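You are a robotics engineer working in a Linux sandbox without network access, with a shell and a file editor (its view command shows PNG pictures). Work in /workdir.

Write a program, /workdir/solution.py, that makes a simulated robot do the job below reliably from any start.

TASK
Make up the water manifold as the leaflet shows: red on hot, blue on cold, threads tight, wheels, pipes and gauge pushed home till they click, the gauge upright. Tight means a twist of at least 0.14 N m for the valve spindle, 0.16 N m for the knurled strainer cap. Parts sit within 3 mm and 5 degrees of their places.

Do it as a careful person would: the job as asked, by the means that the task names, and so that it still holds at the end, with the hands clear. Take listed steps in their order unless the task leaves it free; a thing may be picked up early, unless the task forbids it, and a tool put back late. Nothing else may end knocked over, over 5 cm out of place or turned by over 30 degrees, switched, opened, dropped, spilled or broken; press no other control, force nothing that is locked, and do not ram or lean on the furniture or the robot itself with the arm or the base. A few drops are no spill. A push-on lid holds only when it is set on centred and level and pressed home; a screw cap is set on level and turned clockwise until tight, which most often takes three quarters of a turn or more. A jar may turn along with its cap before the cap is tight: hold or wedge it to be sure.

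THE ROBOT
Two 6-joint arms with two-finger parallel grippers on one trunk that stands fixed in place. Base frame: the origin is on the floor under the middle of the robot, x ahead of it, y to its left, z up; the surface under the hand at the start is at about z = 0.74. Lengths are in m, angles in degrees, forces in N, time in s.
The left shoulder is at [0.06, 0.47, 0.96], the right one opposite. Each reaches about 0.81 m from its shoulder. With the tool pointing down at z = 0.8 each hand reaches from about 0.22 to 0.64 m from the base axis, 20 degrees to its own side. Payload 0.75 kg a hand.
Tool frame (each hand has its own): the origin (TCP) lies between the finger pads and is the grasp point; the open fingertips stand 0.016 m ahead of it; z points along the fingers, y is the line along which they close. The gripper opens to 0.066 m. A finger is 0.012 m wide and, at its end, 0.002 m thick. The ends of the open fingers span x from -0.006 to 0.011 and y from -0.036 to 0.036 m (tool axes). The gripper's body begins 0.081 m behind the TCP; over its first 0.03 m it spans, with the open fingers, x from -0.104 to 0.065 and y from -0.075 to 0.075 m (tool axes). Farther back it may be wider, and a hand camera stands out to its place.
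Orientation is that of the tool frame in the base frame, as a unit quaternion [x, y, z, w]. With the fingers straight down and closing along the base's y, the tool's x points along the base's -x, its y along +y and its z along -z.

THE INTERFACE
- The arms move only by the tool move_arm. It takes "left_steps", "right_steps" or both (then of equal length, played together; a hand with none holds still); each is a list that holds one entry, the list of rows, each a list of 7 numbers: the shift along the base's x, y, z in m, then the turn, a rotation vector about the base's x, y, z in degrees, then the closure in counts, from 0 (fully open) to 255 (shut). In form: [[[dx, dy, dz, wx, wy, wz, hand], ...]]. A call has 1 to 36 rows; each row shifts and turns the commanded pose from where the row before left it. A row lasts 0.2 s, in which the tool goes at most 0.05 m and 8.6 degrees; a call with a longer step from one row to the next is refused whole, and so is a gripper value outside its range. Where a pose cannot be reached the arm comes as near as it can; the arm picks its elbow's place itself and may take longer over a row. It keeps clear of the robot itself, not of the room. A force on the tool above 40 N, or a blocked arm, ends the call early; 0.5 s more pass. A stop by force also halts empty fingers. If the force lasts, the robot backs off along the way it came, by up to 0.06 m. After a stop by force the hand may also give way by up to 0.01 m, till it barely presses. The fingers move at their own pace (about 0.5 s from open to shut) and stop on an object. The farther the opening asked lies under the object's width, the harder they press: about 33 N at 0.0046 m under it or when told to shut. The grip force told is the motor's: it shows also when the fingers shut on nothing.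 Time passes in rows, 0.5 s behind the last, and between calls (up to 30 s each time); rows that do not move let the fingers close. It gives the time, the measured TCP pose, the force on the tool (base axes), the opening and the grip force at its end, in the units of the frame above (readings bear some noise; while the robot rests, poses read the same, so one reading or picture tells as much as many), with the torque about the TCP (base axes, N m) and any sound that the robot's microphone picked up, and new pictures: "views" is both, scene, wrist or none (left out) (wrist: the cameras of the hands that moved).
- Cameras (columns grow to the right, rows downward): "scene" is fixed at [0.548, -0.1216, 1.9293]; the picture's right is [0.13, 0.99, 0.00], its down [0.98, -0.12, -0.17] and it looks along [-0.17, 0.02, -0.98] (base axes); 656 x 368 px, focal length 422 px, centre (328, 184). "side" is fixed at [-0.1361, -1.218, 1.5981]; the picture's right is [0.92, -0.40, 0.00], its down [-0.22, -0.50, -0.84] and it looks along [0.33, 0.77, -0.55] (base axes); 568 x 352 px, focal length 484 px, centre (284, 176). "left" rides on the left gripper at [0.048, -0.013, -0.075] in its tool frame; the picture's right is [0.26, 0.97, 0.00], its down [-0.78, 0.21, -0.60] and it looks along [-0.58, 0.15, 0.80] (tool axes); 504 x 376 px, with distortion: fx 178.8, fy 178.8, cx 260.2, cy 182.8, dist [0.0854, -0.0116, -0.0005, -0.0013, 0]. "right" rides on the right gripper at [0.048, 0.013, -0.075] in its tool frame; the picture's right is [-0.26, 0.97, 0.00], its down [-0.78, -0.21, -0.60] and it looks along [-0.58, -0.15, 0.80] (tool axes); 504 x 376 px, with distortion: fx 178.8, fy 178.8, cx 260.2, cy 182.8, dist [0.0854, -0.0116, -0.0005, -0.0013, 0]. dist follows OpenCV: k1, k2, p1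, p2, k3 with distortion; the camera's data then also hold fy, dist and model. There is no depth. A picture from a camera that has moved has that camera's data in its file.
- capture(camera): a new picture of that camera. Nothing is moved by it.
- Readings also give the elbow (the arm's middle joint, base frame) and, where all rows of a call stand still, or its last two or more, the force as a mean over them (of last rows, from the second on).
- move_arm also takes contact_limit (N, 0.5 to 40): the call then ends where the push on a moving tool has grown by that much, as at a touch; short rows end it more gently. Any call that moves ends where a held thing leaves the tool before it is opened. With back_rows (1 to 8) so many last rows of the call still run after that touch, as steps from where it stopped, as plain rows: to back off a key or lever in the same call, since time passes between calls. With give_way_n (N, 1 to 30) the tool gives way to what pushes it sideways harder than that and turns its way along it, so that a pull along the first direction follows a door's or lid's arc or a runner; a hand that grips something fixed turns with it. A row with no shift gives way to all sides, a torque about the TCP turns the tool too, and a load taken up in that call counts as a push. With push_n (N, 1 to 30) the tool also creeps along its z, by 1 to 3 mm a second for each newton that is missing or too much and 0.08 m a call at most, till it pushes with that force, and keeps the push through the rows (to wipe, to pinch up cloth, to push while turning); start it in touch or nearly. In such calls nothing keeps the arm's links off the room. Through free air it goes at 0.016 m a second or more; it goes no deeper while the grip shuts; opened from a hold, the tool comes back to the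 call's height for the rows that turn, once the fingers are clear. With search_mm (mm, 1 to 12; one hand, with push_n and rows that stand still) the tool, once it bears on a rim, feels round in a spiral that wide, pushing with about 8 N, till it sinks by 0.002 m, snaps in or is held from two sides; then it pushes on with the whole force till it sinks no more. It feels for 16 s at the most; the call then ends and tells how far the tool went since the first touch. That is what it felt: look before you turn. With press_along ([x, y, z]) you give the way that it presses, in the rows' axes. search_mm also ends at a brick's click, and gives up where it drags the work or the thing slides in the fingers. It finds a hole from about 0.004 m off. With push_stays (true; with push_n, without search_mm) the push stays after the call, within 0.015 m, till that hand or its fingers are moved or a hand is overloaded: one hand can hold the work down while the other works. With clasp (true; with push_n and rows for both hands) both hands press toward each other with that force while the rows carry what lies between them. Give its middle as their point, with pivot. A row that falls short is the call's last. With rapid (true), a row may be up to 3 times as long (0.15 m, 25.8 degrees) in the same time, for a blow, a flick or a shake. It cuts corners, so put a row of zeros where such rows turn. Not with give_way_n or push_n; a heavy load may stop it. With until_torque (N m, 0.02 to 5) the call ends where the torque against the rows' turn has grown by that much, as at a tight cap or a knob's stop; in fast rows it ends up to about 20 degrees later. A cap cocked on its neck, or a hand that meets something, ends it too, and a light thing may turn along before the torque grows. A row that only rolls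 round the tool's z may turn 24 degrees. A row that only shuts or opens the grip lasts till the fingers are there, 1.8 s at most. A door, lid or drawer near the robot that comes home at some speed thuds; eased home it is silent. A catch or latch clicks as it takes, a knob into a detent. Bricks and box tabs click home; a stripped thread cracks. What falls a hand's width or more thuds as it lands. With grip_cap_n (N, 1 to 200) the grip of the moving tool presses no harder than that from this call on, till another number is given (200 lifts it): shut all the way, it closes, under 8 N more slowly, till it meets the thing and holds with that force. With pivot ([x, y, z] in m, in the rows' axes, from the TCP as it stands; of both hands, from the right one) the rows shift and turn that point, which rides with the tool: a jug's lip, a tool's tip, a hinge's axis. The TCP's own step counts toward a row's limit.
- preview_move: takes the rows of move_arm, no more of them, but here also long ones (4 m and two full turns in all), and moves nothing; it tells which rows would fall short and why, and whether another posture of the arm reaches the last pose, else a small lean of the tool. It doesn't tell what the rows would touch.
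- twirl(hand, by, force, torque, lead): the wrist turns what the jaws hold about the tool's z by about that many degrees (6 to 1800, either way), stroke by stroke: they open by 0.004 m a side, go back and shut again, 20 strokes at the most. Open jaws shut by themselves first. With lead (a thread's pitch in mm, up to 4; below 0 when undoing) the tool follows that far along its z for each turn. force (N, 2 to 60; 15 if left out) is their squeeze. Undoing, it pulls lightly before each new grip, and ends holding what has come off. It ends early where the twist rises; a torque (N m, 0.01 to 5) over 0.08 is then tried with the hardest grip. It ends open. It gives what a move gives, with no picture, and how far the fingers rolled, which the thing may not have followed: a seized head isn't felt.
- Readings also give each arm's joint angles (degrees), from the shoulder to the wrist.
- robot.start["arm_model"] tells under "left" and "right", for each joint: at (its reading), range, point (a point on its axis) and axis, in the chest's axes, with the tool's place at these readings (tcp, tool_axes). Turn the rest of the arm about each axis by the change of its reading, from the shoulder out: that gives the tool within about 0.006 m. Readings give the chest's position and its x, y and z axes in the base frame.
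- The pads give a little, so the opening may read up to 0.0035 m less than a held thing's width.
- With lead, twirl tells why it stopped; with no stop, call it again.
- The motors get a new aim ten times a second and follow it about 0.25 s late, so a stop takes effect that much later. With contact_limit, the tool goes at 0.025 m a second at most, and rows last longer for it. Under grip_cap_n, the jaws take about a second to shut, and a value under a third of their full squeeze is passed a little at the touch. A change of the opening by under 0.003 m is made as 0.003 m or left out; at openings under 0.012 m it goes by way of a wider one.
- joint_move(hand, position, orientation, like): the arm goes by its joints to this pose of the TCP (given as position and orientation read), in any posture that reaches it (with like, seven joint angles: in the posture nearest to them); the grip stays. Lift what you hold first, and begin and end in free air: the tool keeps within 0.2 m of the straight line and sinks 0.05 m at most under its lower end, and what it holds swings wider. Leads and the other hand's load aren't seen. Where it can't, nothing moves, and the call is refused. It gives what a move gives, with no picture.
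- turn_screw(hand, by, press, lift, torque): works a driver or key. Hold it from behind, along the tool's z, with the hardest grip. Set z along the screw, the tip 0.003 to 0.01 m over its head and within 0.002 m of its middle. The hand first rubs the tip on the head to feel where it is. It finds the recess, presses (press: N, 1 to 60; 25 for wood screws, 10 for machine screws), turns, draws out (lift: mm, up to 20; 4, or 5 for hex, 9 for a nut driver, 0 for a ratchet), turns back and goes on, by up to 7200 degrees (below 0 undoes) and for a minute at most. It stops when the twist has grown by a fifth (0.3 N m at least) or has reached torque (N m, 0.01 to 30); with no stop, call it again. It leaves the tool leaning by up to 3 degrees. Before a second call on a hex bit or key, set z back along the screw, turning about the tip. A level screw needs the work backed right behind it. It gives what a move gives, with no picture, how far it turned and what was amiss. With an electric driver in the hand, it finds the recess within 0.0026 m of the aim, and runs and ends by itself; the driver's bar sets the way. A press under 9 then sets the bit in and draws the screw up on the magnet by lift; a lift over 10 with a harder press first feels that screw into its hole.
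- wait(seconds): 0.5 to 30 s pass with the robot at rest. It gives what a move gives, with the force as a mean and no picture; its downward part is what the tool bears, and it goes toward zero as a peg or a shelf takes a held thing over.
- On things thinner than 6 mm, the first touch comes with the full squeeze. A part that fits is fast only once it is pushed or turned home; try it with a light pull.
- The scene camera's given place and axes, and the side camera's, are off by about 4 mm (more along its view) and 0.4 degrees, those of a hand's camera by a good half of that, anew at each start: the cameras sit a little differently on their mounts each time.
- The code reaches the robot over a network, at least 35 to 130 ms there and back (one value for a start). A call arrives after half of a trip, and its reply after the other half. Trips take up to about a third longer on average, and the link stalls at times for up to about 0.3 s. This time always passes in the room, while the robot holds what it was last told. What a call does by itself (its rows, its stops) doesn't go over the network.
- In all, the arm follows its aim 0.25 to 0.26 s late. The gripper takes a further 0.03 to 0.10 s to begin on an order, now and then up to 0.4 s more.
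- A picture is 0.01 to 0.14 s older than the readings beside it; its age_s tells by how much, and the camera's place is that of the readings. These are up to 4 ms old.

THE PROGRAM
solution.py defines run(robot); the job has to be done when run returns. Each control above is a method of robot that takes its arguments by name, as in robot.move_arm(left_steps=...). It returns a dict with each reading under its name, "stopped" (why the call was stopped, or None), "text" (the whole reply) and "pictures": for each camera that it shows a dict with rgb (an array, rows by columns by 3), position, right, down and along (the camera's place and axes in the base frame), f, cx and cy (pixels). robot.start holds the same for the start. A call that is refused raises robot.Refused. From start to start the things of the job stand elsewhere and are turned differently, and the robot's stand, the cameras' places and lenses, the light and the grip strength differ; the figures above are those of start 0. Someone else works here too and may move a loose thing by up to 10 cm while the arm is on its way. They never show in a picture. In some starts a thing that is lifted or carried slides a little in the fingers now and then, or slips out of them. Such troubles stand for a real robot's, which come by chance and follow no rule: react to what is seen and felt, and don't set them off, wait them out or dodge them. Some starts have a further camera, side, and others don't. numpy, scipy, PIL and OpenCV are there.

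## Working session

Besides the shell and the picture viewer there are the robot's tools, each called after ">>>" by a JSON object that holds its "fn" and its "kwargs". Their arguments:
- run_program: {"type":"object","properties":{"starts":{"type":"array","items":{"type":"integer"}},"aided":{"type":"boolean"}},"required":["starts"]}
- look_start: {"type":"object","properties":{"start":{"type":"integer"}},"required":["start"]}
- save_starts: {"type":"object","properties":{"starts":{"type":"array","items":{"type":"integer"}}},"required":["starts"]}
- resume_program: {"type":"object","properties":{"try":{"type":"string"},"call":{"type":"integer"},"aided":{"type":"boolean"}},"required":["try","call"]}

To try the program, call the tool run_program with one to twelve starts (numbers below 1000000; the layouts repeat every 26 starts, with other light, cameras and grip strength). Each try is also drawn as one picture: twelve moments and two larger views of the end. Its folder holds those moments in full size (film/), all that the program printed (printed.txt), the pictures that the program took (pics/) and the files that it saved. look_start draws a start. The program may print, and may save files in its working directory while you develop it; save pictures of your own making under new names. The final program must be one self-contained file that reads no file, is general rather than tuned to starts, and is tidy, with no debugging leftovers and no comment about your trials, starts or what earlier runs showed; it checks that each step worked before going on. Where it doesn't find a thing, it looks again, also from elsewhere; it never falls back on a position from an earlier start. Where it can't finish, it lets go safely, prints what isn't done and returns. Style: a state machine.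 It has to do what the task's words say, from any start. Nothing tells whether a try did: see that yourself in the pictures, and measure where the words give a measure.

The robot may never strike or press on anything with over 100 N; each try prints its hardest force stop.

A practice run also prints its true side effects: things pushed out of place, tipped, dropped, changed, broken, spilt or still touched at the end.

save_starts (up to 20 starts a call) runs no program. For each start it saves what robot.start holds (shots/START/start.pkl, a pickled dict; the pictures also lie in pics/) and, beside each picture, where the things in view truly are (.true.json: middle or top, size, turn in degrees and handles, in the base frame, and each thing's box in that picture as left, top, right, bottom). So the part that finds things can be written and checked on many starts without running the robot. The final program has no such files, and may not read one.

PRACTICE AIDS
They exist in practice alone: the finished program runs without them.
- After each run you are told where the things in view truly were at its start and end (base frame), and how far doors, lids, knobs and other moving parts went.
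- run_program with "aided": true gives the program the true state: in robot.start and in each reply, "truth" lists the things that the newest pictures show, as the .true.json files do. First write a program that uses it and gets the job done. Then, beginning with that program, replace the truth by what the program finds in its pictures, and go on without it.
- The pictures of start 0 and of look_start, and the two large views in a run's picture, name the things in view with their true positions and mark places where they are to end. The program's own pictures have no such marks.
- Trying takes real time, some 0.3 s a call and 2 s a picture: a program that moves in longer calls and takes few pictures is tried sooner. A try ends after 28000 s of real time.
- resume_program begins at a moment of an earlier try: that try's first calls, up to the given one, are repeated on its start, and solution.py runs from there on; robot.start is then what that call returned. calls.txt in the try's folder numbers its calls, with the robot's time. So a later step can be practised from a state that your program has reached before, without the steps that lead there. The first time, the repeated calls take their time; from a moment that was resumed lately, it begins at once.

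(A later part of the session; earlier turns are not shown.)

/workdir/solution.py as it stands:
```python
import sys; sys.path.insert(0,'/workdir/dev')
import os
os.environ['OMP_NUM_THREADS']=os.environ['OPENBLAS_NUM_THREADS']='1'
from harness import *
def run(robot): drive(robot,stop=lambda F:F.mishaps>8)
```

```bash
cd /workdir && ls && wc -l src/*.py && cat build.sh && ls dev exp
```

```text
__pycache__
build.sh
dev
exp
pics
runs
shots
solution.py
src
start0
v
    10 src/m0_head.py
   170 src/m1_kin.py
   174 src/m2_arm.py
   191 src/m3_shape.py
   306 src/m4_vision.py
   186 src/m5_parts.py
   264 src/m6_find.py
   461 src/m7_plan.py
   181 src/m8_hands.py
   432 src/m9_states.py
  2375 total
#!/bin/bash
# usage: build.sh [experiment file]   (with one, solution.py is the experiment and imports dev/lib.py)
cd /workdir
out=dev/lib.py; : > $out
first=1
for f in src/m[0-9]*.py; do [ $first = 1 ] || printf '\n\n' >> $out; cat $f >> $out; first=0; done
if [ -n "$1" ]; then { echo "import sys; sys.path.insert(0,'/workdir/dev')"; cat "$1"; } > solution.py; else cp $out solution.py; fi
python -m py_compile $out solution.py
dev:
G1.pkl
G2.pkl
G3.pkl
__pycache__
ba.py
ba2.py
ba3.py
coll.py
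d1.txt
dims.py
dims2.py
dv.py
ed.py
edge.py
fr.py
fr2.py
fr3.py
fr4.py
fr5.py
fr6.py
grip.py
hand.pkl
harness.py
index.pkl
kc.py
kin.py
lab.py
lg.py
lib.py
mani.py
plot.py
rec.pkl
recs.py
replay.py
sheet.py
st_cal0.pkl
st_cap.pkl
st_captight.pkl
st_chov.pkl
st_gauge.pkl
st_ghov.pkl
st_hov0.pkl
st_in0.pkl
st_mesh.pkl
st_phov.pkl
st_pipe.pkl
st_wheel.pkl
st_whov.pkl
sv.py
sv2.py
sv3.py
sv4.py
t.py
t1.py
t2.py
t3.py
t4.py
t5.py
t6.py
t7.py
tbias.py
tbias2.py
tcase.py
tcase2.py
tcase3.py
tcase4.py
tcase5.py
tdet.py
tdet2.py
tfall.py
thand.py
thand2.py
thard.py
thard2.py
thard3.py
tpick.py
tplan.py
truthy.py
tshove.py
twrist.py
twrist2.py
util.py
views.pkl
views2.pkl
views3.pkl

exp:
common.py
e1.py
e10.py
e11.py
e12.py
e13.py
e14.py
e2.py
e3.py
e4.py
e5.py
e6.py
e7.py
e8.py
e9.py
full.py
rec.py
```

```bash
cd /workdir && cat src/m0_head.py src/m1_kin.py src/m2_arm.py
```

```text
"""Makes up the water manifold: spindles, wheels, strainer, cap, gauge and pipes, in the leaflet's order."""

from collections import Counter

import cv2
import numpy as np
from scipy import ndimage
from scipy.optimize import least_squares, minimize
from scipy.spatial import ConvexHull
from scipy.spatial.transform import Rotation
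# ---------------------------------------------------------------- geometry and kinematics

MM = 0.001
DEG = np.pi / 180
X, Y, Z = np.eye(3)
SIDES = ('left', 'right')
READING_SIGN = {'left': np.array([-1., 1, 1, -1, 1, -1]), 'right': np.ones(6)}
SHOULDER = {'left': np.array([0.06, 0.47, 0.96]), 'right': np.array([0.06, -0.47, 0.96])}
JOINT_MIN = np.radians([-175, -104, 2, -175, -105, -175])
JOINT_MAX = np.radians([175, 70, 178, 175, 126, 175])
UPPER_ARM = np.array([0.05955, 0, 0.3])
FOREARM = 0.3
HAND = 0.1997
MAX_OPENING = 0.066


def rot(axis, angle):
    """Rotation matrices about a coordinate axis, one for each angle."""
    i, j = (axis + 1) % 3, (axis + 2) % 3
    m = np.zeros(np.shape(angle) + (3, 3))
    m[..., axis, axis] = 1
    m[..., i, i] = m[..., j, j] = np.cos(angle)
    m[..., j, i] = np.sin(angle)
    m[..., i, j] = -m[..., j, i]
    return m


def rot_x(angle):
    return rot(0, angle)


def rot_y(angle):
    return rot(1, angle)


def rot_z(angle):
    return rot(2, angle)


def to_matrix(vector):
    return cv2.Rodrigues(np.asarray(vector, float))[0]


def to_vector(matrix):
    return Rotation.from_matrix(matrix).as_rotvec()


def norm(v):
    return float(np.linalg.norm(v))


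def unit(v):
    return np.asarray(v, float) / np.maximum(np.linalg.norm(v, axis=-1, keepdims=True), 1e-12)


def wrap(a, period=2 * np.pi):
    return (a + period / 2) % period - period / 2


def angle_between(a, b):
    return np.arccos(np.clip((unit(a) * unit(b)).sum(-1), -1, 1))


def heading(v):
    return np.arctan2(v[..., 1], v[..., 0])


def shortest_turn(a, b):
    """The smallest rotation that takes direction a to direction b."""
    axis = np.cross(a, b)
    if norm(axis) < 1e-9:
        axis = np.cross(a, X if abs(unit(a)[0]) < 0.9 else Y)
    return to_matrix(unit(axis) * angle_between(a, b))


def lattice(*ranges):
    return np.stack(np.meshgrid(*ranges, indexing='ij'), -1).reshape(-1, len(ranges))


class Pose:
    """A rigid transform, or an array of them: place p and axes R."""

    def __init__(self, p=(0., 0., 0.), R=np.eye(3)):
        self.p, self.R = np.asarray(p, float), R
        if self.p.shape != R.shape[:-1]:
            shape = np.broadcast_shapes(self.p.shape, R.shape[:-1])
            self.p, self.R = np.broadcast_to(self.p, shape), np.broadcast_to(R, shape + (3,))

    def __matmul__(self, other):
        return Pose(self.p + (self.R @ other.p[..., None])[..., 0], self.R @ other.R)

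    def __getitem__(self, index):
        return Pose(self.p[index], self.R[index])

    def inv(self):
        return Pose(-(self.p[..., None, :] @ self.R)[..., 0, :], self.R.swapaxes(-1, -2))

    def apply(self, points):
        return points @ self.R.swapaxes(-1, -2) + (self.p if self.p.ndim == 1 else self.p[..., None, :])

    def local(self, points):
        return (points - self.p) @ self.R

    def shifted(self, d):
        return Pose(self.p + d, self.R)

    def turned(self, turn, about):
        return Pose(about, turn) @ self.shifted(-about)

    def toward(self, other, t):
        return Pose(self.p + t * (other.p - self.p), to_matrix(t * to_vector(other.R @ self.R.T)) @ self.R)

    @property
    def axis(self):
        return self.R[..., 2]


def stack(poses, axis=0):
    return Pose(np.stack([pose.p for pose in poses], axis), np.stack([pose.R for pose in poses], axis))


def tool_axes(azimuth, lean, roll=0.0):
    """Fingers down, then leaned so that they point toward azimuth; the camera is on the low side."""
    return rot_z(azimuth) @ rot_y(np.pi - lean) @ rot_z(roll)


def chain(side, q):
    """Tool pose, joint axes and a point on each axis."""
    r1 = rot_z(q[..., 0])
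    r2 = r1 @ rot_y(q[..., 1])
    r3 = r2 @ rot_y(q[..., 2])
    r4 = r3 @ rot_z(q[..., 3])
    r5 = r4 @ rot_y(q[..., 4])
    r6 = r5 @ rot_z(q[..., 5])
    elbow = SHOULDER[side] + r2 @ UPPER_ARM
    base, wrist = np.broadcast_to(SHOULDER[side], elbow.shape), elbow + r3[..., 2] * FOREARM
    axes = np.stack([r1[..., 2], r2[..., 1], r3[..., 1], r4[..., 2], r5[..., 1], r6[..., 2]], -2)
    return Pose(wrist + r6[..., 2] * HAND, r6), axes, np.stack([base, base, elbow, wrist, wrist, wrist], -2)


def forward(side, q):
    return chain(side, q)[0]


def jacobian(side, q, point=None):
    tool, axes, points = chain(side, q)
    return np.vstack([np.cross(axes, (tool.p if point is None else point) - points).T, axes.T])


def postures(side, tool):
    """The joint angles that give each tool pose, with the wrist bent one way and the other; NaN where none do."""
    w = tool.p - tool.axis * HAND - SHOULDER[side]
    upper, bend = norm(UPPER_ARM), np.arctan2(UPPER_ARM[0], UPPER_ARM[2])
    c = ((w * w).sum(-1) - upper ** 2 - FOREARM ** 2) / (2 * upper * FOREARM)
    e = np.arccos(np.clip(c, -1, 1))
    q1, q3 = heading(w), e + bend
    q2 = np.arctan2(np.hypot(w[..., 0], w[..., 1]), w[..., 2]) - bend
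    q2 = q2 - np.arctan2(FOREARM * np.sin(e), upper + FOREARM * c)
    m = rot_y(-q2 - q3) @ rot_z(-q1) @ tool.R
    q4, q5, q6 = heading(m[..., 2]), np.arccos(np.clip(m[..., 2, 2], -1, 1)), np.arctan2(m[..., 2, 1], -m[..., 2, 0])
    q = np.stack([np.stack([q1, q2, q3, q4, q5, q6], -1),
                  np.stack([q1, q2, q3, wrap(q4 + np.pi), -q5, wrap(q6 + np.pi)], -1)], -2)
    q[~(((q > JOINT_MIN) & (q < JOINT_MAX)).all(-1) & (np.abs(c) < 1)[..., None])] = np.nan
    return q


def inverse(side, tool, near):
    """The joint angles nearest to `near` that give this tool pose, or None."""
    options = [q for q in postures(side, tool) if not np.isnan(q[0])]
    return min(options, key=lambda q: np.abs(q - near)[3:].sum()) if options else None
# ---------------------------------------------------------------- arm control

STIFFNESS = np.array([180., 185, 360, 40, 110, 30])
ROW_SHIFT = 0.048
ROW_TURN = 8.4 * DEG
MAX_ROWS = 36
BLOCKED = 7 * MM


class Trouble(Exception):
    """A step did not go as planned; the state machine decides how to go on."""


class Arm:
    """One arm. Its soft joints sag and stick, so each is aimed past its goal by what it is known to trail."""

    def __init__(self, robot, side):
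        self.robot, self.side = robot, side
        self.offset = np.zeros(6)
        self.trail = np.zeros((2, 6))
        self.way = np.zeros(6)
        self.closure = 0
        self.command = None
        self.clicks = 0
        self.read(robot.start)

    def read(self, reply):
        """Blends the coarse joint readings with the finer reading of the tool's pose."""
        side = self.side
        q = np.radians(np.delete(np.array(reply[side + '_joint angles'], float), 2)) * READING_SIGN[side]
        tool = forward(side, q)
        turn = Rotation.from_quat(reply[side + '_orientation']).as_matrix() @ tool.R.T
        weight = np.repeat([1 / (0.05 * MM), 1 / (0.04 * DEG)], 3)
        rows = np.vstack([jacobian(side, q) * weight[:, None], np.eye(6) / (0.03 * DEG)])
        miss = np.r_[np.r_[reply[side + '_position'] - tool.p, to_vector(turn)] * weight, np.zeros(6)]
        self.q = q + np.linalg.lstsq(rows, miss, rcond=None)[0]
        self.opening = reply[side + '_opening']
        self.torque = np.array(reply[side + '_ft_torque'], float)
        heard = ' '.join(line for line in reply.get('text', '').splitlines() if line.startswith('heard'))
        self.clicks += ('snap' in heard or 'click' in heard) - ('pop' in heard)
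        self.reply = reply

    @property
    def tool(self):
        return forward(self.side, self.q + self.offset)

    def solve(self, tool, near=None):
        q = inverse(self.side, tool, self.q if near is None else near)
        return None if q is None else q - self.offset

    def aim(self, q, way):
        """The command that brings the joints to q when each comes from the given side (-1 to 1)."""
        upper, fore = np.sin(q[1] + 0.2), np.sin(q[1] + q[2])
        tool, axes, _ = chain(self.side, q)
        hand = axes @ np.cross(tool.axis, -Z)
        sag = np.array([0, 1.0 * upper + 0.72 * fore + 0.08 * hand[1], 0.33 * fore + 0.19 * hand[2],
                        0.2 * hand[3], 0.25 * hand[4], 0])
        friction = np.array([0.145, 0.58 * upper + 0.83 * fore + 0.15 * hand[1], 0.41, 0.09, 0.17, 0.11])
        learned = self.trail[0] * (1 - way) / 2 + self.trail[1] * (1 + way) / 2
        return q + (friction * way - sag) * DEG + learned

    def learn(self, goal, gain):
        miss = np.clip(goal - self.q, -0.5 * DEG, 0.5 * DEG) * gain * np.abs(self.way)
        self.trail[0] += miss * np.where(self.way < 0, 1, 0.3)
        self.trail[1] += miss * np.where(self.way > 0, 1, 0.3)
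        self.trail = np.clip(self.trail, -0.8 * DEG, 0.8 * DEG)

    def swing(self, q, splits=3):
        """Goes by the joints through free air, in halves if need be; this also makes the command known again."""
        self.way = np.where(np.abs(q - self.q) > 0.5 * DEG, np.sign(q - self.q), 0)
        command = np.clip(self.aim(q, self.way), JOINT_MIN, JOINT_MAX)
        tool = forward(self.side, command)
        like = np.insert(np.degrees(command * READING_SIGN[self.side]), 2, 0)
        try:
            self.read(self.robot.joint_move(hand=self.side, position=tool.p.tolist(), like=like.tolist(),
                                            orientation=Rotation.from_matrix(tool.R).as_quat().tolist()))
        except self.robot.Refused as why:
            if not splits:
                raise Trouble(f'the {self.side} arm cannot swing there ({why})')
            self.swing((self.q + q) / 2, splits - 1)
            return self.swing(q, splits - 1)
        self.command = command
        self.check_stop()

    def check_stop(self):
        if self.reply['stopped'] or 'out of reach' in self.reply['text']:
            self.command = None
            raise Trouble(f"the {self.side} arm {self.reply['stopped'] or 'fell short'}")

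    def play(self, commands, closures=None, **options):
        """Sends joint commands, one a row, as the tool steps that move_arm takes."""
        if self.command is None:
            self.command = self.q.copy()
        closures = closures or [self.closure] * len(commands)
        rows, last = [], forward(self.side, self.command)
        for command, closure in zip(commands, closures):
            tool = forward(self.side, command)
            shift, turn = tool.p - last.p, to_vector(tool.R @ last.R.T)
            n = max(1, int(np.ceil(max(norm(shift) / ROW_SHIFT, norm(turn) / ROW_TURN))))
            rows += [(np.r_[shift, np.degrees(turn)] / n).tolist() + [int(closure)]] * n
            last = tool
        self.closure = closures[-1]
        self.command = commands[-1]
        for i in range(0, len(rows), MAX_ROWS):
            self.read(self.robot.move_arm(**{self.side + '_steps': [rows[i:i + MAX_ROWS]]}, **options))
            self.check_stop()

    def joints_along(self, path):
        qs = [self.q]
        for tool in path:
            qs.append(self.solve(tool, qs[-1]))
            if qs[-1] is None or np.abs(qs[-1] - qs[-2]).max() > 50 * DEG:
                raise Trouble(f'a pose is out of the reach of the {self.side} arm')
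        return qs[1:]

    def commands_along(self, qs):
        commands, turning = [], self.q.copy()
        for q in qs:
            moved = np.abs(q - turning) > 0.04 * DEG
            self.way = np.where(moved, np.sign(q - turning), self.way if commands else 0)
            turning = np.where(moved, q, turning)
            commands.append(self.aim(q, self.way))
        return commands

    def follow(self, path, gain=0.15, **options):
        qs = self.joints_along(path)
        self.play(self.commands_along(qs), **options)
        if norm(self.tool.p - path[-1].p) < BLOCKED:
            self.learn(qs[-1], gain)

    def line(self, goal, step=0.02, start=None):
        """Poses on the straight way to the goal; the last steps are shorter, to arrive gently."""
        start = start or self.tool
        size = max(norm(goal.p - start.p) / step, norm(to_vector(goal.R @ start.R.T)) / (7 * DEG))
        n = max(1, int(np.ceil(size)))
        ts = np.arange(1, n + 1) / n
        if size > 0.5:
            ts = np.r_[ts[:-1], 1 - 0.25 / n, 1]
        return [start.toward(goal, t) for t in ts]

    def go(self, goal, step=0.02, **options):
        self.follow(self.line(goal, step), **options)

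    def press(self, path, force, point):
        """Follows the path while the point (in the tool frame) pushes with that force."""
        qs = self.joints_along(path)
        bends = [jacobian(self.side, q + self.offset, tool.apply(point))[:3].T @ force / STIFFNESS
                 for q, tool in zip(qs, path)]
        self.play([command + bend for command, bend in zip(self.commands_along(qs), bends)])

    def arrive(self, goal, way, within=1.5 * MM):
        """Comes to the goal from a little way off in that direction, and again while it ends too far from it.

        Where it keeps ending short, something is in the way, and the goal gives way a little.
        """
        for attempt in range(7):
            self.go(goal.shifted(way * 5 * MM))
            self.go(goal, gain=0.25)
            miss = self.tool.p - goal.p
            if norm(miss) < within + attempt * 0.3 * MM:
                return
            if attempt and miss @ way > BLOCKED:
                break
            goal = goal.shifted(way * np.clip(miss @ way, 0, 0.8 * MM) * bool(attempt))
        raise Trouble(f'the {self.side} hand does not get to its goal')

    def relax(self):
        """Stays where it is and presses on nothing."""
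        self.way = np.zeros(6)
        self.play([self.aim(self.q, self.way)])

    def grip(self, opening, **options):
        closure = int(round(255 * (1 - np.clip(opening / MAX_OPENING, 0, 1))))
        self.play([self.command if self.command is not None else self.q], [closure], **options)
```

```bash
cd /workdir && cat src/m3_shape.py src/m4_vision.py
```

```text
# ---------------------------------------------------------------- shapes (drawn in mm)

def polygon(sides, radius, phase=0.0):
    a = phase * DEG + np.arange(sides) * 2 * np.pi / sides
    return radius * np.c_[np.cos(a), np.sin(a)]


def rectangle(x0, x1, y0, y1):
    return np.array([[x0, y0], [x1, y0], [x1, y1], [x0, y1]], float)


def raised(outline, z):
    return np.c_[outline, np.full(len(outline), z)]


class Solid:
    """An upright cylinder or prism in its own frame. `shows` names the edges that a camera can make out."""

    def __init__(self, z0, z1, section, at=(0, 0, 0), axes=np.eye(3), shows='foot side top', rings=(), tint=None):
        self.frame = Pose(np.array(at) * MM, axes)
        self.z0, self.z1, self.shows, self.tint = z0 * MM, z1 * MM, shows, tint
        self.radius = section * MM if np.isscalar(section) else None
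        self.outline = (polygon(12, section) if self.radius else section) * MM
        self.rings = [(r * MM, z * MM) for r, z in rings]

    def planes(self):
        """Twelve side planes and two end planes, as outward normals and offsets."""
        along = np.roll(self.outline, -1, 0) - self.outline
        normals = np.c_[along[:, 1], -along[:, 0]] / np.linalg.norm(along, axis=1)[:, None]
        sides = np.c_[normals, np.zeros(len(normals)), (normals * self.outline).sum(1)]
        planes = np.vstack([np.resize(sides, (12, 4)), [0, 0, 1, self.z1], [0, 0, -1, -self.z0]])
        normals = planes[:, :3] @ self.frame.R.T
        return np.c_[normals, planes[:, 3] + normals @ self.frame.p]

    def creases(self, step):
        """Points and tangents on the edges that do not depend on where the camera is."""
        found = [np.zeros((0, 6))]
        ends = [z for z, name in ((self.z0, 'foot'), (self.z1, 'top')) if name in self.shows]
        for r, z in self.rings + [(self.radius, z) for z in ends if self.radius]:
            around = polygon(max(12, int(2 * np.pi * r / step)), 1, 3)
            found.append(np.c_[r * around, np.full(len(around), z), -around[:, 1], around[:, 0], 0 * around[:, 0]])
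        if not self.radius:
            for a, b in zip(self.outline, np.roll(self.outline, -1, 0)):
                found += [segment(np.r_[a, z], np.r_[b, z], step) for z in ends]
                if 'side' in self.shows:
                    found.append(segment(np.r_[a, self.z0], np.r_[a, self.z1], step))
        return self.placed(np.vstack(found))

    def silhouette(self, eye, step):
        e = self.frame.local(eye)
        if not self.radius or 'side' not in self.shows or np.hypot(e[0], e[1]) <= self.radius:
            return np.zeros((0, 6))
        spread = np.arccos(self.radius / np.hypot(e[0], e[1]))
        feet = [self.radius * np.array([np.cos(a), np.sin(a)]) for a in (heading(e) - spread, heading(e) + spread)]
        return self.placed(np.vstack([segment(np.r_[f, self.z0], np.r_[f, self.z1], step) for f in feet]))

    def placed(self, samples):
        return np.c_[self.frame.apply(samples[:, :3]), samples[:, 3:] @ self.frame.R.T]

    def core(self):
        ring = np.vstack([0.7 * self.outline[::max(1, len(self.outline) // 6)], [0, 0]])
        return self.frame.apply(np.vstack([raised(ring, z) for z in segment(Z * self.z0, Z * self.z1, 6 * MM)[:, 2]]))

    def corners(self, levels=2):
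        return self.frame.apply(np.vstack([raised(self.outline, z) for z in np.linspace(self.z0, self.z1, levels)]))


def segment(a, b, step):
    n = max(1, int(round(norm(b - a) / step)))
    return np.c_[a + (np.arange(n)[:, None] + 0.5) / n * (b - a), np.tile(unit(b - a), (n, 1))]


def behind(points, eye, planes, margin):
    """Which points lie behind one of the convex bodies, each grown by the margin, as seen from the eye."""
    room = planes[..., 3] + margin - planes[..., :3] @ eye
    rate = ((points - eye) @ planes[..., :3].reshape(-1, 3).T).reshape((len(points),) + room.shape)
    t = room / np.where(np.abs(rate) < 1e-12, 1e-12, rate)
    enter, leave = np.where(rate < 0, t, 0).max(2), np.where(rate >= 0, t, 1).min(2)
    return (np.minimum(leave, 1) > np.maximum(enter, 0)).any(1)


class Shape:
    """A thing made of solids, with the edges that show from a given place."""

    def __init__(self, solids, step=2.0):
        self.solids, self.step = solids, step * MM
        self.planes = np.array([s.planes() for s in solids])
        self.creases = np.vstack([s.creases(self.step) for s in solids])
        self.corners = np.vstack([s.corners() for s in solids])
        self.middle = (self.corners.min(0) + self.corners.max(0)) / 2

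    def edges(self, eye):
        samples = np.vstack([self.creases] + [s.silhouette(eye, self.step) for s in self.solids])
        return samples[~behind(samples[:, :3], eye, self.planes, -0.15 * MM)]


TOWARD_ROBOT = rot_y(-np.pi / 2)
ALONG_BAR = rot_x(-np.pi / 2)
VALVE_Y = (0, -65, -145, -210)
GAUGE_Y, STRAINER_Y = -277, -345
BAR_Z, BOSS_TOP, STRAINER_TOP, OUTLET_X = 45, 78, 89.2, -45.3
PLATE = (-34.6, 44.2, -379.3, 49.5)
PLATE_TOP = 2.8


def manifold_solids():
    solids = [Solid(0, PLATE_TOP, rectangle(*PLATE), shows='top'),
              Solid(BAR_Z, BOSS_TOP - 0.3, 10.9, (0, GAUGE_Y, 0), shows='side', rings=[(10.4, 78), (7.4, 78)]),
              Solid(24, STRAINER_TOP, 19.9, (0, STRAINER_Y, 0), rings=[(12.3, STRAINER_TOP)])]
    for y in VALVE_Y:
        solids += [Solid(BAR_Z, BOSS_TOP - 0.3, 14.9, (0, y, 0), shows='side', rings=[(14.4, 78), (10.55, 78)]),
                   Solid(0, -OUTLET_X, 12.4, (0, y, BAR_Z), TOWARD_ROBOT, 'side top', [(8, -OUTLET_X)]),
                   Solid(39.4, 42, 12.8, (0, y, BAR_Z), TOWARD_ROBOT, 'foot top')]
    for y0, y1 in ((-97, 33), (STRAINER_Y, -115)):
        solids += [Solid(y0, y1, polygon(8, 16), (0, 0, BAR_Z), ALONG_BAR, 'foot side'),
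                   Solid(y1 - 2, y1 + 6, polygon(6, 17.5), (0, 0, BAR_Z), ALONG_BAR)]
    solids += [Solid(PLATE_TOP, 37, rectangle(-18, 18, -7.5, 7.5), (0, y, 0), shows='foot side')
               for y in (-32, -178, -308)]
    solids += [Solid(0, PLATE_TOP + 0.2, rectangle(-33.3, -21.5, -20.5, 20.5), (0, y, 0), shows='top')
               for y in (-35.4, -178.8)]
    return solids


MANIFOLD = Shape(manifold_solids(), 3.5)
BOARD_TOP = 20
BOARD = Shape([Solid(0, BOARD_TOP, rectangle(-100, 100, -90, 90), shows='top')]
              + [Solid(0, BOARD_TOP + 0.2, r, (x, y, 0), shows='top')
                 for x, y, r in ((-66, 0, 9.5), (0, 0, 9.5), (-66, 60, 9.5), (0, 60, 9.5), (70, 50, 6.5))], 5)
# The drop beyond the table's near edge and its right end, seen from their corner; nothing is to be put there.
BRINK = Shape([Solid(0, 12, rectangle(-120, 0, y, y + 100)) for y in range(-100, 1400, 100)]
              + [Solid(0, 12, rectangle(x, x + 100, -120, 0)) for x in range(0, 600, 100)], 500)
CRADLE = Shape([Solid(0, 80, rectangle(-30, 30, -14, 2))], 100)

# A part's origin is the middle of the end that goes in first; its z points back out of the hole.
SPINDLE = Shape([Solid(0.8, 12, 8.9, shows='foot side', tint='brass'),
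                 Solid(12, 27, polygon(6, 13.8, 30), tint='steel'),
                 Solid(27, 32, 7.7, shows='side top', tint='steel'),
                 Solid(32, 45.6, 3.4, shows='side top', tint='brass')], 1.5)
WHEEL = Shape([Solid(5, 19.3, polygon(8, 18.85, 22.5), shows='foot top', tint='paint'),
               Solid(0, 22, 7, shows='', tint='paint')], 1.5)
STRAINER = Shape([Solid(1.5, 42, 11.5, shows='side', rings=[(11.5, 3), (11.5, 27.5)]),
                  Solid(42, 53.5, 11.5, shows='side', rings=[(11.5, 52)], tint='steel'),
                  Solid(0, 55, 10.45, shows='foot top')], 1.5)
CAP = Shape([Solid(0, 24, 19.7, shows='foot side', rings=[(18.1, 26)], tint='brass'),
             Solid(24, 26, 17, shows='', tint='brass')])
GAUGE = Shape([Solid(26.4, 45, 24.85, rings=[(22.35, 45.1)], tint='steel'),
               Solid(14, 26.4, 8.2, shows='side'), Solid(0, 14, 5.9, shows='foot side')])
PIPE = Shape([Solid(0, 82, 7.5, shows='foot side', tint='paint'), Solid(82, 106, 10.5, tint='steel')], 2.5)

# A finger, slice by slice from its tip: z, from x, to x, inner face, outer face.
FINGER = np.array([[16, -3, 8, 0, 2.5], [8, -5, 10, 0, 5], [0, -7, 12, 0, 7], [-10, -10.5, 15, 0.5, 10],
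                   [-20, -14, 18, 1, 13], [-30, -18, 21, 2, 17], [-40, -22, 24.5, 3, 21],
                   [-52, -26, 30, 3.5, 23], [-60, -25, 29, 4, 23], [-81, -19, 22, 4, 23]]) * MM


def finger_points(opening, sign):
    z, x0, x1, y0, y1 = FINGER.T
    return np.vstack([np.c_[x, sign * (y + opening / 2), z] for x in (x0, (x0 + x1) / 2, x1) for y in (y0, y1)])


def finger_planes(opening):
    """Both fingers as convex bodies, for working out what they hide."""
    hull = ConvexHull(finger_points(opening, 1)).equations * [1, 1, 1, -1]
    return np.array([hull, hull * [1, -1, 1, 1]])


def box_points(x0, x1, y0, y1, z0, z1, step=11):
    points = lattice(*(np.linspace(a, b, int((b - a) / step) + 2) for a, b in ((x0, x1), (y0, y1), (z0, z1))))
    return points[((points == [x0, y0, z0]) | (points == [x1, y1, z1])).any(1)] * MM


def finger_skin():
    rings = []
    for z in np.r_[16, 12, 8, 4, 0, np.arange(-6, -82, -7.5)] * MM:
        x0, x1, y0, y1 = (np.interp(-z, -FINGER[:, 0], column) for column in FINGER.T[1:])
        rings.append(lattice(np.linspace(x0, x1, int((x1 - x0) / (7 * MM)) + 2), [y0, y1], [z]))
        rings.append(lattice([x0, x1], [(y0 + y1) / 2], [z]))
    return np.vstack(rings)


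FINGER_SKIN = finger_skin()
HAND_SKIN = np.vstack([box_points(-18, 15, -75, 75, -104, -81), box_points(15, 45, -28, 28, -101, -84),
                       box_points(42, 65, -23, 23, -96, -72), box_points(-115, -20, -23, 23, -140, -100, 15),
                       box_points(-32, 32, -35, 35, -235, -104, 20)])


def hand_points(opening):
    """Points all over the hand, in the tool frame, and the room that each of them needs."""
    finger = FINGER_SKIN + Y * opening / 2
    need = np.interp(-finger[:, 2], [-4 * MM, 40 * MM], [0.5 * MM, 3.5 * MM])
    return np.vstack([finger, finger * [1, -1, 1], HAND_SKIN]), np.r_[need, need, np.full(len(HAND_SKIN), 5 * MM)]
# ---------------------------------------------------------------- cameras and edge fitting

def given_pose(picture):
    axes = np.array([picture['right'], picture['down'], picture['along']], float).T
    return Pose(picture['position'], to_matrix(to_vector(axes)))


class View:
    """A picture, the camera's pose and, for a hand camera, the hand that shows in it."""

    def __init__(self, picture, pose, tool=None, opening=None):
        self.rgb = np.asarray(picture['rgb'])
        self.image = self.rgb.astype(np.float32)
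        self.pose, self.tool, self.opening = pose, tool, opening
        self.focal = np.array([picture['f'], picture.get('fy', picture['f'])], float)
        self.centre = np.array([picture['cx'], picture['cy']]) - 0.5
        self.lens = np.array(picture.get('dist', np.zeros(5)), float)
        self.fingers = finger_planes(opening) if tool else None
        self.carried = []

    def project(self, points):
        c = self.pose.local(points)
        x, y = (c[..., i] / np.maximum(c[..., 2], 1e-3) for i in (0, 1))
        k1, k2, p1, p2, _ = self.lens
        r2 = np.minimum(x * x + y * y, 4.0)
        g = 1 + k1 * r2 + k2 * r2 * r2
        bent = np.stack([x * g + 2 * p1 * x * y + p2 * (r2 + 2 * x * x),
                         y * g + p1 * (r2 + 2 * y * y) + 2 * p2 * x * y], -1)
        return bent * self.focal + self.centre

    def framed(self, points, border=4):
        pixels, size = self.project(points), np.array(self.rgb.shape[1::-1])
        return (self.pose.local(points)[..., 2] > 0.02) & ((pixels > border) & (pixels < size - 1 - border)).all(-1)

    def shows(self, points, others=()):
        """Which points are in the picture and not behind the fingers or the other (shape, pose) pairs."""
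        seen = self.framed(points)
        if self.tool and seen.any():
            seen[seen] = ~behind(self.tool.local(points[seen]), self.tool.local(self.pose.p), self.fingers, 0.8 * MM)
        for shape, pose in others:
            if seen.any():
                seen[seen] = ~behind(pose.local(points[seen]), pose.local(self.pose.p), shape.planes, -0.15 * MM)
        return seen

    def outline(self, shape, pose, others=()):
        """The shape's visible edge points and their tangents, in the shape's frame."""
        samples = shape.edges(pose.local(self.pose.p))
        samples = samples[self.shows(pose.apply(samples[:, :3]), others)]
        ray = pose.local(self.pose.p) - samples[:, :3]
        end_on = np.abs((ray * samples[:, 3:]).sum(1)) > 0.97 * np.linalg.norm(ray, axis=1)
        return samples[~end_on]

    def normals(self, samples, pose):
        points = pose.apply(samples[:, :3])
        pixels = self.project(points)
        t = self.project(points + samples[:, 3:] @ pose.R.T * 1e-4) - pixels
        return points, pixels, t[:, ::-1] * [-1, 1] / np.maximum(np.linalg.norm(t, axis=1), 1e-9)[:, None]

    def sample(self, pixels, image=None):
        pixels = pixels.astype(np.float32)
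        return cv2.remap(self.image if image is None else image, pixels[..., 0], pixels[..., 1], cv2.INTER_CUBIC,
                         borderMode=cv2.BORDER_REPLICATE)

    def lookup(self, image, points):
        """The image's values at the pixels where the points show."""
        pixels = np.clip(np.round(self.project(points)).astype(int), 0, np.array(image.shape[::-1]) - 1)
        return image[pixels[..., 1], pixels[..., 0]]

    def nearest_edges(self, pixels, normals, spread):
        """How far along its normal each pixel has the likeliest edge, and how clear that choice is."""
        reach = np.ceil(2.5 * spread + 1)
        t = np.arange(-reach - 0.5, reach + 0.6, 0.5)
        across = pixels[:, None] + t[:, None] * normals[:, None]
        along = (normals[:, ::-1] * [-0.8, 0.8])[:, None]
        profile = sum(self.sample(across + k * along) for k in (-1, 0, 1)) / 3
        step = np.linalg.norm(profile[:, 2:] - profile[:, :-2], axis=2) / (0.35 + profile[:, 1:-1].mean(2) / 200)
        before, here, after = step[:, :-2], step[:, 1:-1], step[:, 2:]
        place = t[2:-2] + np.clip(0.25 * (before - after) / np.minimum(before - 2 * here + after, -1e-6), -1, 1)
        vote = ((here >= before) & (here > after)) * np.minimum(here, 40) ** 2 * np.exp(-0.5 * (place / spread) ** 2)
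        best = np.arange(len(pixels)), vote.argmax(1)
        return place[best], vote[best] / (vote.sum(1) + 72)


def nudged(pose, x):
    return Pose(pose.p + x[:3], to_matrix(x[3:]) @ pose.R)


def difference(pose, base):
    return np.r_[pose.p - base.p, to_vector(pose.R @ base.R.T)]


class Fit:
    """A fitted pose, the share of its edges that the pictures bear out, and what they tell about it."""

    def __init__(self, pose, score=0.0, count=0, information=np.zeros((6, 6))):
        self.pose, self.score, self.count, self.information = pose, score, count, information


def fit_edges(views, shape, pose, doubt, spreads=(3, 2, 1.5, 1, 1), others=(), expected=None):
    """Moves the pose till the shape's edges lie on those in the views. doubt: covariance about the expected pose."""
    prior, expected = np.linalg.inv(doubt), expected or pose
    for k, spread in enumerate(spreads):
        if k % 3 == 0:
            outlines = [view.outline(shape, pose, others) for view in views]
            if sum(map(len, outlines)) < 12:
                return Fit(pose)
        slopes, gaps, weights = [], [], []
        for view, samples in zip(views, outlines):
            if len(samples):
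                points, pixels, normals = view.normals(samples, pose)
                gap, weight = view.nearest_edges(pixels, normals, spread)
                shift = ((view.project(points + 1e-5 * np.eye(3)[:, None]) - pixels) * normals).sum(2).T / 1e-5
                slopes.append(np.c_[shift, np.cross(points - pose.p, shift)])
                gaps.append(gap)
                weights.append(weight)
        slope, gap, weight = np.vstack(slopes), np.concatenate(gaps), np.concatenate(weights)
        x = np.zeros(6)
        for _ in range(4):
            trust = 0.5 * weight / (spread ** 2 + 2.25 * (slope @ x - gap) ** 2)
            information = slope.T @ (slope * trust[:, None])
            x = np.linalg.solve(information + prior, slope.T @ (trust * gap) - prior @ difference(pose, expected))
        pose = nudged(pose, x)
    return Fit(pose, float(np.mean(weight * (np.abs(slope @ x - gap) < 0.9))), len(gap), information)


def doubt_of(shift, turn, axes=np.eye(3)):
    """Covariance of a pose from its spread along and about the given axes (mm, degrees)."""
    spread = np.r_[np.broadcast_to(shift, 3) * MM, np.broadcast_to(turn, 3) * DEG]
    frame = np.kron(np.eye(2), axes)
    return frame @ np.diag(spread ** 2) @ frame.T


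def edge_maps(view, blur):
    """For eight directions, how much the picture changes along that direction rather than across it."""
    smooth = cv2.GaussianBlur(view.image, (0, 0), 0.8)
    gx, gy = cv2.Sobel(smooth, cv2.CV_32F, 1, 0) / 8, cv2.Sobel(smooth, cv2.CV_32F, 0, 1) / 8
    xx, xy, yy = (gx * gx).sum(2), (gx * gy).sum(2), (gy * gy).sum(2)
    size = [np.sqrt(np.maximum(c * c * xx + 2 * c * s * xy + s * s * yy, 0)) for c, s in polygon(16, 1)[:8]]
    return np.array([cv2.GaussianBlur(np.clip((size[k] - size[k - 4]) / 15, -1, 1).astype(np.float32), (0, 0), blur)
                     for k in range(8)])


def edge_scores(view, maps, samples, pose, moved):
    """How well the edge samples match the picture in each of the moved copies of their points."""
    normals = view.normals(samples, pose)[2]
    direction = np.round(np.arctan2(normals[:, 1], normals[:, 0]) / np.pi * 8).astype(int) % 8
    pixels = np.clip(np.round(view.project(moved)).astype(int), 0, np.array(maps.shape[:0:-1]) - 1)
    return maps[direction, pixels[..., 1], pixels[..., 0]].mean(-1)


def likeliest(view, maps, shape, poses, shifts, others, bonus, count=2):
    """Of all these poses at all these shifts, the few whose edges match the view best."""
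    tried = []
    for pose in poses:
        samples = view.outline(shape, pose, others)
        if len(samples) >= 12:
            moved = pose.shifted(shifts)
            scores = edge_scores(view, maps, samples, pose, moved.apply(samples[:, :3])) + bonus(moved)
            tried.append((scores.max(), moved[scores.argmax()]))
    return [pose for _, pose in sorted(tried, key=lambda t: -t[0])[:count]]


class Plan:
    """A view redrawn as seen from straight above, true to scale at one height."""

    def __init__(self, view, z, low, high, cell):
        self.view, self.cell = view, cell
        xs, ys = (np.arange(low[i], high[i], cell) for i in (0, 1))
        self.points = lattice(xs, ys, [z]).reshape(len(xs), len(ys), 3)
        self.valid = view.framed(self.points, 1)

    def view_of(self, image):
        return np.maximum(self.view.sample(self.view.project(self.points), image), 0)

    def blobs(self, mask, least):
        """The points of each patch of the mask that covers at least that area, the largest first."""
        count, labels, stats, _ = cv2.connectedComponentsWithStats((mask & self.valid).astype(np.uint8))
        found = [self.points[labels == k] for k in range(1, count) if stats[k, 4] * self.cell ** 2 >= least]
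        return sorted(found, key=len, reverse=True)


def main_direction(points):
    return np.linalg.svd(points - points.mean(0), full_matrices=False)[2][0]


def disc(radius):
    return cv2.getStructuringElement(cv2.MORPH_ELLIPSE, (2 * int(radius) + 1,) * 2)


# ---------------------------------------------------------------- calibration

TABLE_Z = 0.74
BENCH_LOW, BENCH_HIGH = (0.22, -0.72), (0.78, 0.62)


def find_manifold(view):
    """The manifold's pose from the overhead picture: its brass bar first, then its edges."""
    plan = Plan(view, TABLE_Z + 0.055, BENCH_LOW, BENCH_HIGH, 2 * MM)
    red, green, blue = cv2.split(plan.view_of(view.image))
    brassy = (green - blue) / (red + 10)
    mask = (brassy > np.median(brassy) + 0.16) & (green > 0.66 * red)
    mask = cv2.morphologyEx(mask.astype(np.uint8), cv2.MORPH_CLOSE, np.ones((1, 19), np.uint8)) > 0
    maps, best = edge_maps(view, 1.0), Fit(None)
    for bar in plan.blobs(mask, 0.002)[:2]:
        axes = rot_z(wrap(heading(main_direction(bar)) - np.pi / 2, np.pi))
        pose = Pose(bar.mean(0) * [1, 1, 0] + axes @ [0, 0.168, TABLE_Z], axes)
        samples = view.outline(MANIFOLD, pose)[::2]
        shifts = lattice(np.arange(-12, 13, 3), np.arange(-120, 121, 3), [0]) * MM @ axes.T
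        scores = edge_scores(view, maps, samples, pose, pose.apply(samples[:, :3]) + shifts[:, None])
        fit = fit_edges([view], MANIFOLD, pose.shifted(shifts[scores.argmax()]),
                        doubt_of([8, 8, 0.5], [0.1, 0.1, 3]), (2, 2, 1.5, 1, 1))
        best = max(best, fit, key=lambda f: f.score)
    return best.pose if best.score > 0.25 else None


class Calibration:
    """Joint offsets, hand camera mounts and the manifold's pose, from all that the hands have seen of it."""

    ARM_SPREAD = np.r_[np.radians([1, 1, 1, 4, 4, 4]), [3 * MM] * 3, [0.3 * DEG] * 3]
    MANIFOLD_SPREAD = np.r_[8 * MM, 8 * MM, 0.7 * MM, 0.02 * DEG, 0.02 * DEG, 0.3 * DEG]

    def __init__(self, arms, manifold):
        self.arms, self.first, self.manifold = arms, manifold, manifold
        self.x = np.zeros(30)
        self.sightings = []

    def span(self, side):
        return slice(6, 18) if side == 'left' else slice(18, 30)

    def camera(self, side, q, given):
        x = self.x[self.span(side)]
        mount = nudged(forward(side, q).inv() @ given, x[6:])
        return forward(side, q + x[:6]) @ mount

    def view(self, arm, picture):
        view = View(picture, self.camera(arm.side, arm.q, given_pose(picture)), arm.tool, arm.opening)
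        view.source = arm.side, arm.q.copy(), given_pose(picture)
        return view

    def seen_count(self, side):
        return sum(source[0] == side for source, _, _ in self.sightings)

    def wobble(self, view, shift, turn):
        """Covariance of the manifold's pose that comes of a camera off by so many mm and degrees."""
        lever = np.eye(6)
        lever[:3, 3:] = np.cross(np.eye(3), self.manifold.p - view.pose.p).T
        return lever @ doubt_of(shift, turn) @ lever.T

    def locate(self, view, others):
        """The manifold's pose as this view has it, which takes out what is left of the arm's error."""
        fit = fit_edges([view], MANIFOLD, self.manifold, self.wobble(view, 1, 0.4), (4, 3, 2, 1.5, 1, 1), others)
        return fit.pose if fit.score > 0.35 and fit.count > 60 else self.manifold

    def guesses(self, view):
        """Poses of the manifold that match the view if the wrist is read up to 8 degrees wrong."""
        samples = view.outline(MANIFOLD, self.manifold)[::3]
        if len(samples) < 20:
            return []
        maps, points = edge_maps(view, 2.0), self.manifold.apply(samples[:, :3])
        turns = Rotation.from_rotvec(lattice(*[np.radians(np.arange(-8, 8.1, 1))] * 3)).as_matrix()
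        found = []
        for pivot in (view.pose.p, view.tool.p - view.tool.axis * HAND):
            moved = pivot + (points - pivot) @ turns.transpose(0, 2, 1)
            order = np.argsort(-edge_scores(view, maps, samples, self.manifold, moved))
            found += [self.manifold.turned(turns[k], pivot) for k in order[[0, 6]]]
        return found

    def sight(self, view, others=()):
        """Fits the manifold in a hand camera's view and learns from it."""
        known = self.seen_count(view.source[0])
        if known < 2:
            fits = [fit_edges([view], MANIFOLD, guess, self.wobble(view, 8, 4), (4, 3, 3, 2, 2, 1.5, 1, 1), others)
                    for guess in [self.manifold] + self.guesses(view)]
            fit = max(fits, key=lambda f: f.score)
        elif known < 5:
            fit = fit_edges([view], MANIFOLD, self.manifold, self.wobble(view, 4, 2), (5, 4, 3, 2, 1.5, 1, 1), others)
        else:
            fit = fit_edges([view], MANIFOLD, self.manifold, self.wobble(view, 1, 0.4), (2.5, 2, 1.5, 1, 1), others)
        if fit.score < 0.42 or fit.count < 120:
            return None
        doubt = np.linalg.inv(fit.information + np.eye(6)) + self.wobble(view, 0.25, 0.08)
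        self.sightings.append((view.source, view.pose.inv() @ fit.pose, np.linalg.inv(doubt)))
        self.solve()
        return fit

    def solve(self):
        prior = np.r_[self.MANIFOLD_SPREAD, self.ARM_SPREAD, self.ARM_SPREAD] ** -2
        for k in range(4):
            normal, pull = np.diag(prior), -prior * self.x
            for (side, q, given), seen, weight in self.sightings:
                camera, span = self.camera(side, q, given), self.span(side)
                tool, axes, points = chain(side, q + self.x[span][:6])
                where = camera @ seen
                slope = np.zeros((6, 30))
                slope[:, :6] = -np.eye(6)
                slope[:, span] = np.vstack([np.c_[np.cross(axes, where.p - points), axes],
                                            np.c_[tool.R.T, np.zeros((3, 3))],
                                            np.c_[np.cross(tool.R.T, where.p - camera.p), tool.R.T]]).T
                miss = difference(where, self.manifold)
                weight = weight / (1 + (k > 1) * miss @ weight @ miss / 40)
                normal += slope.T @ weight @ slope
                pull -= slope.T @ weight @ miss
            self.x += np.linalg.solve(normal, pull)
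            self.manifold = nudged(self.first, self.x[:6])
        for side, arm in self.arms.items():
            arm.offset = self.x[self.span(side)][:6].copy()
```

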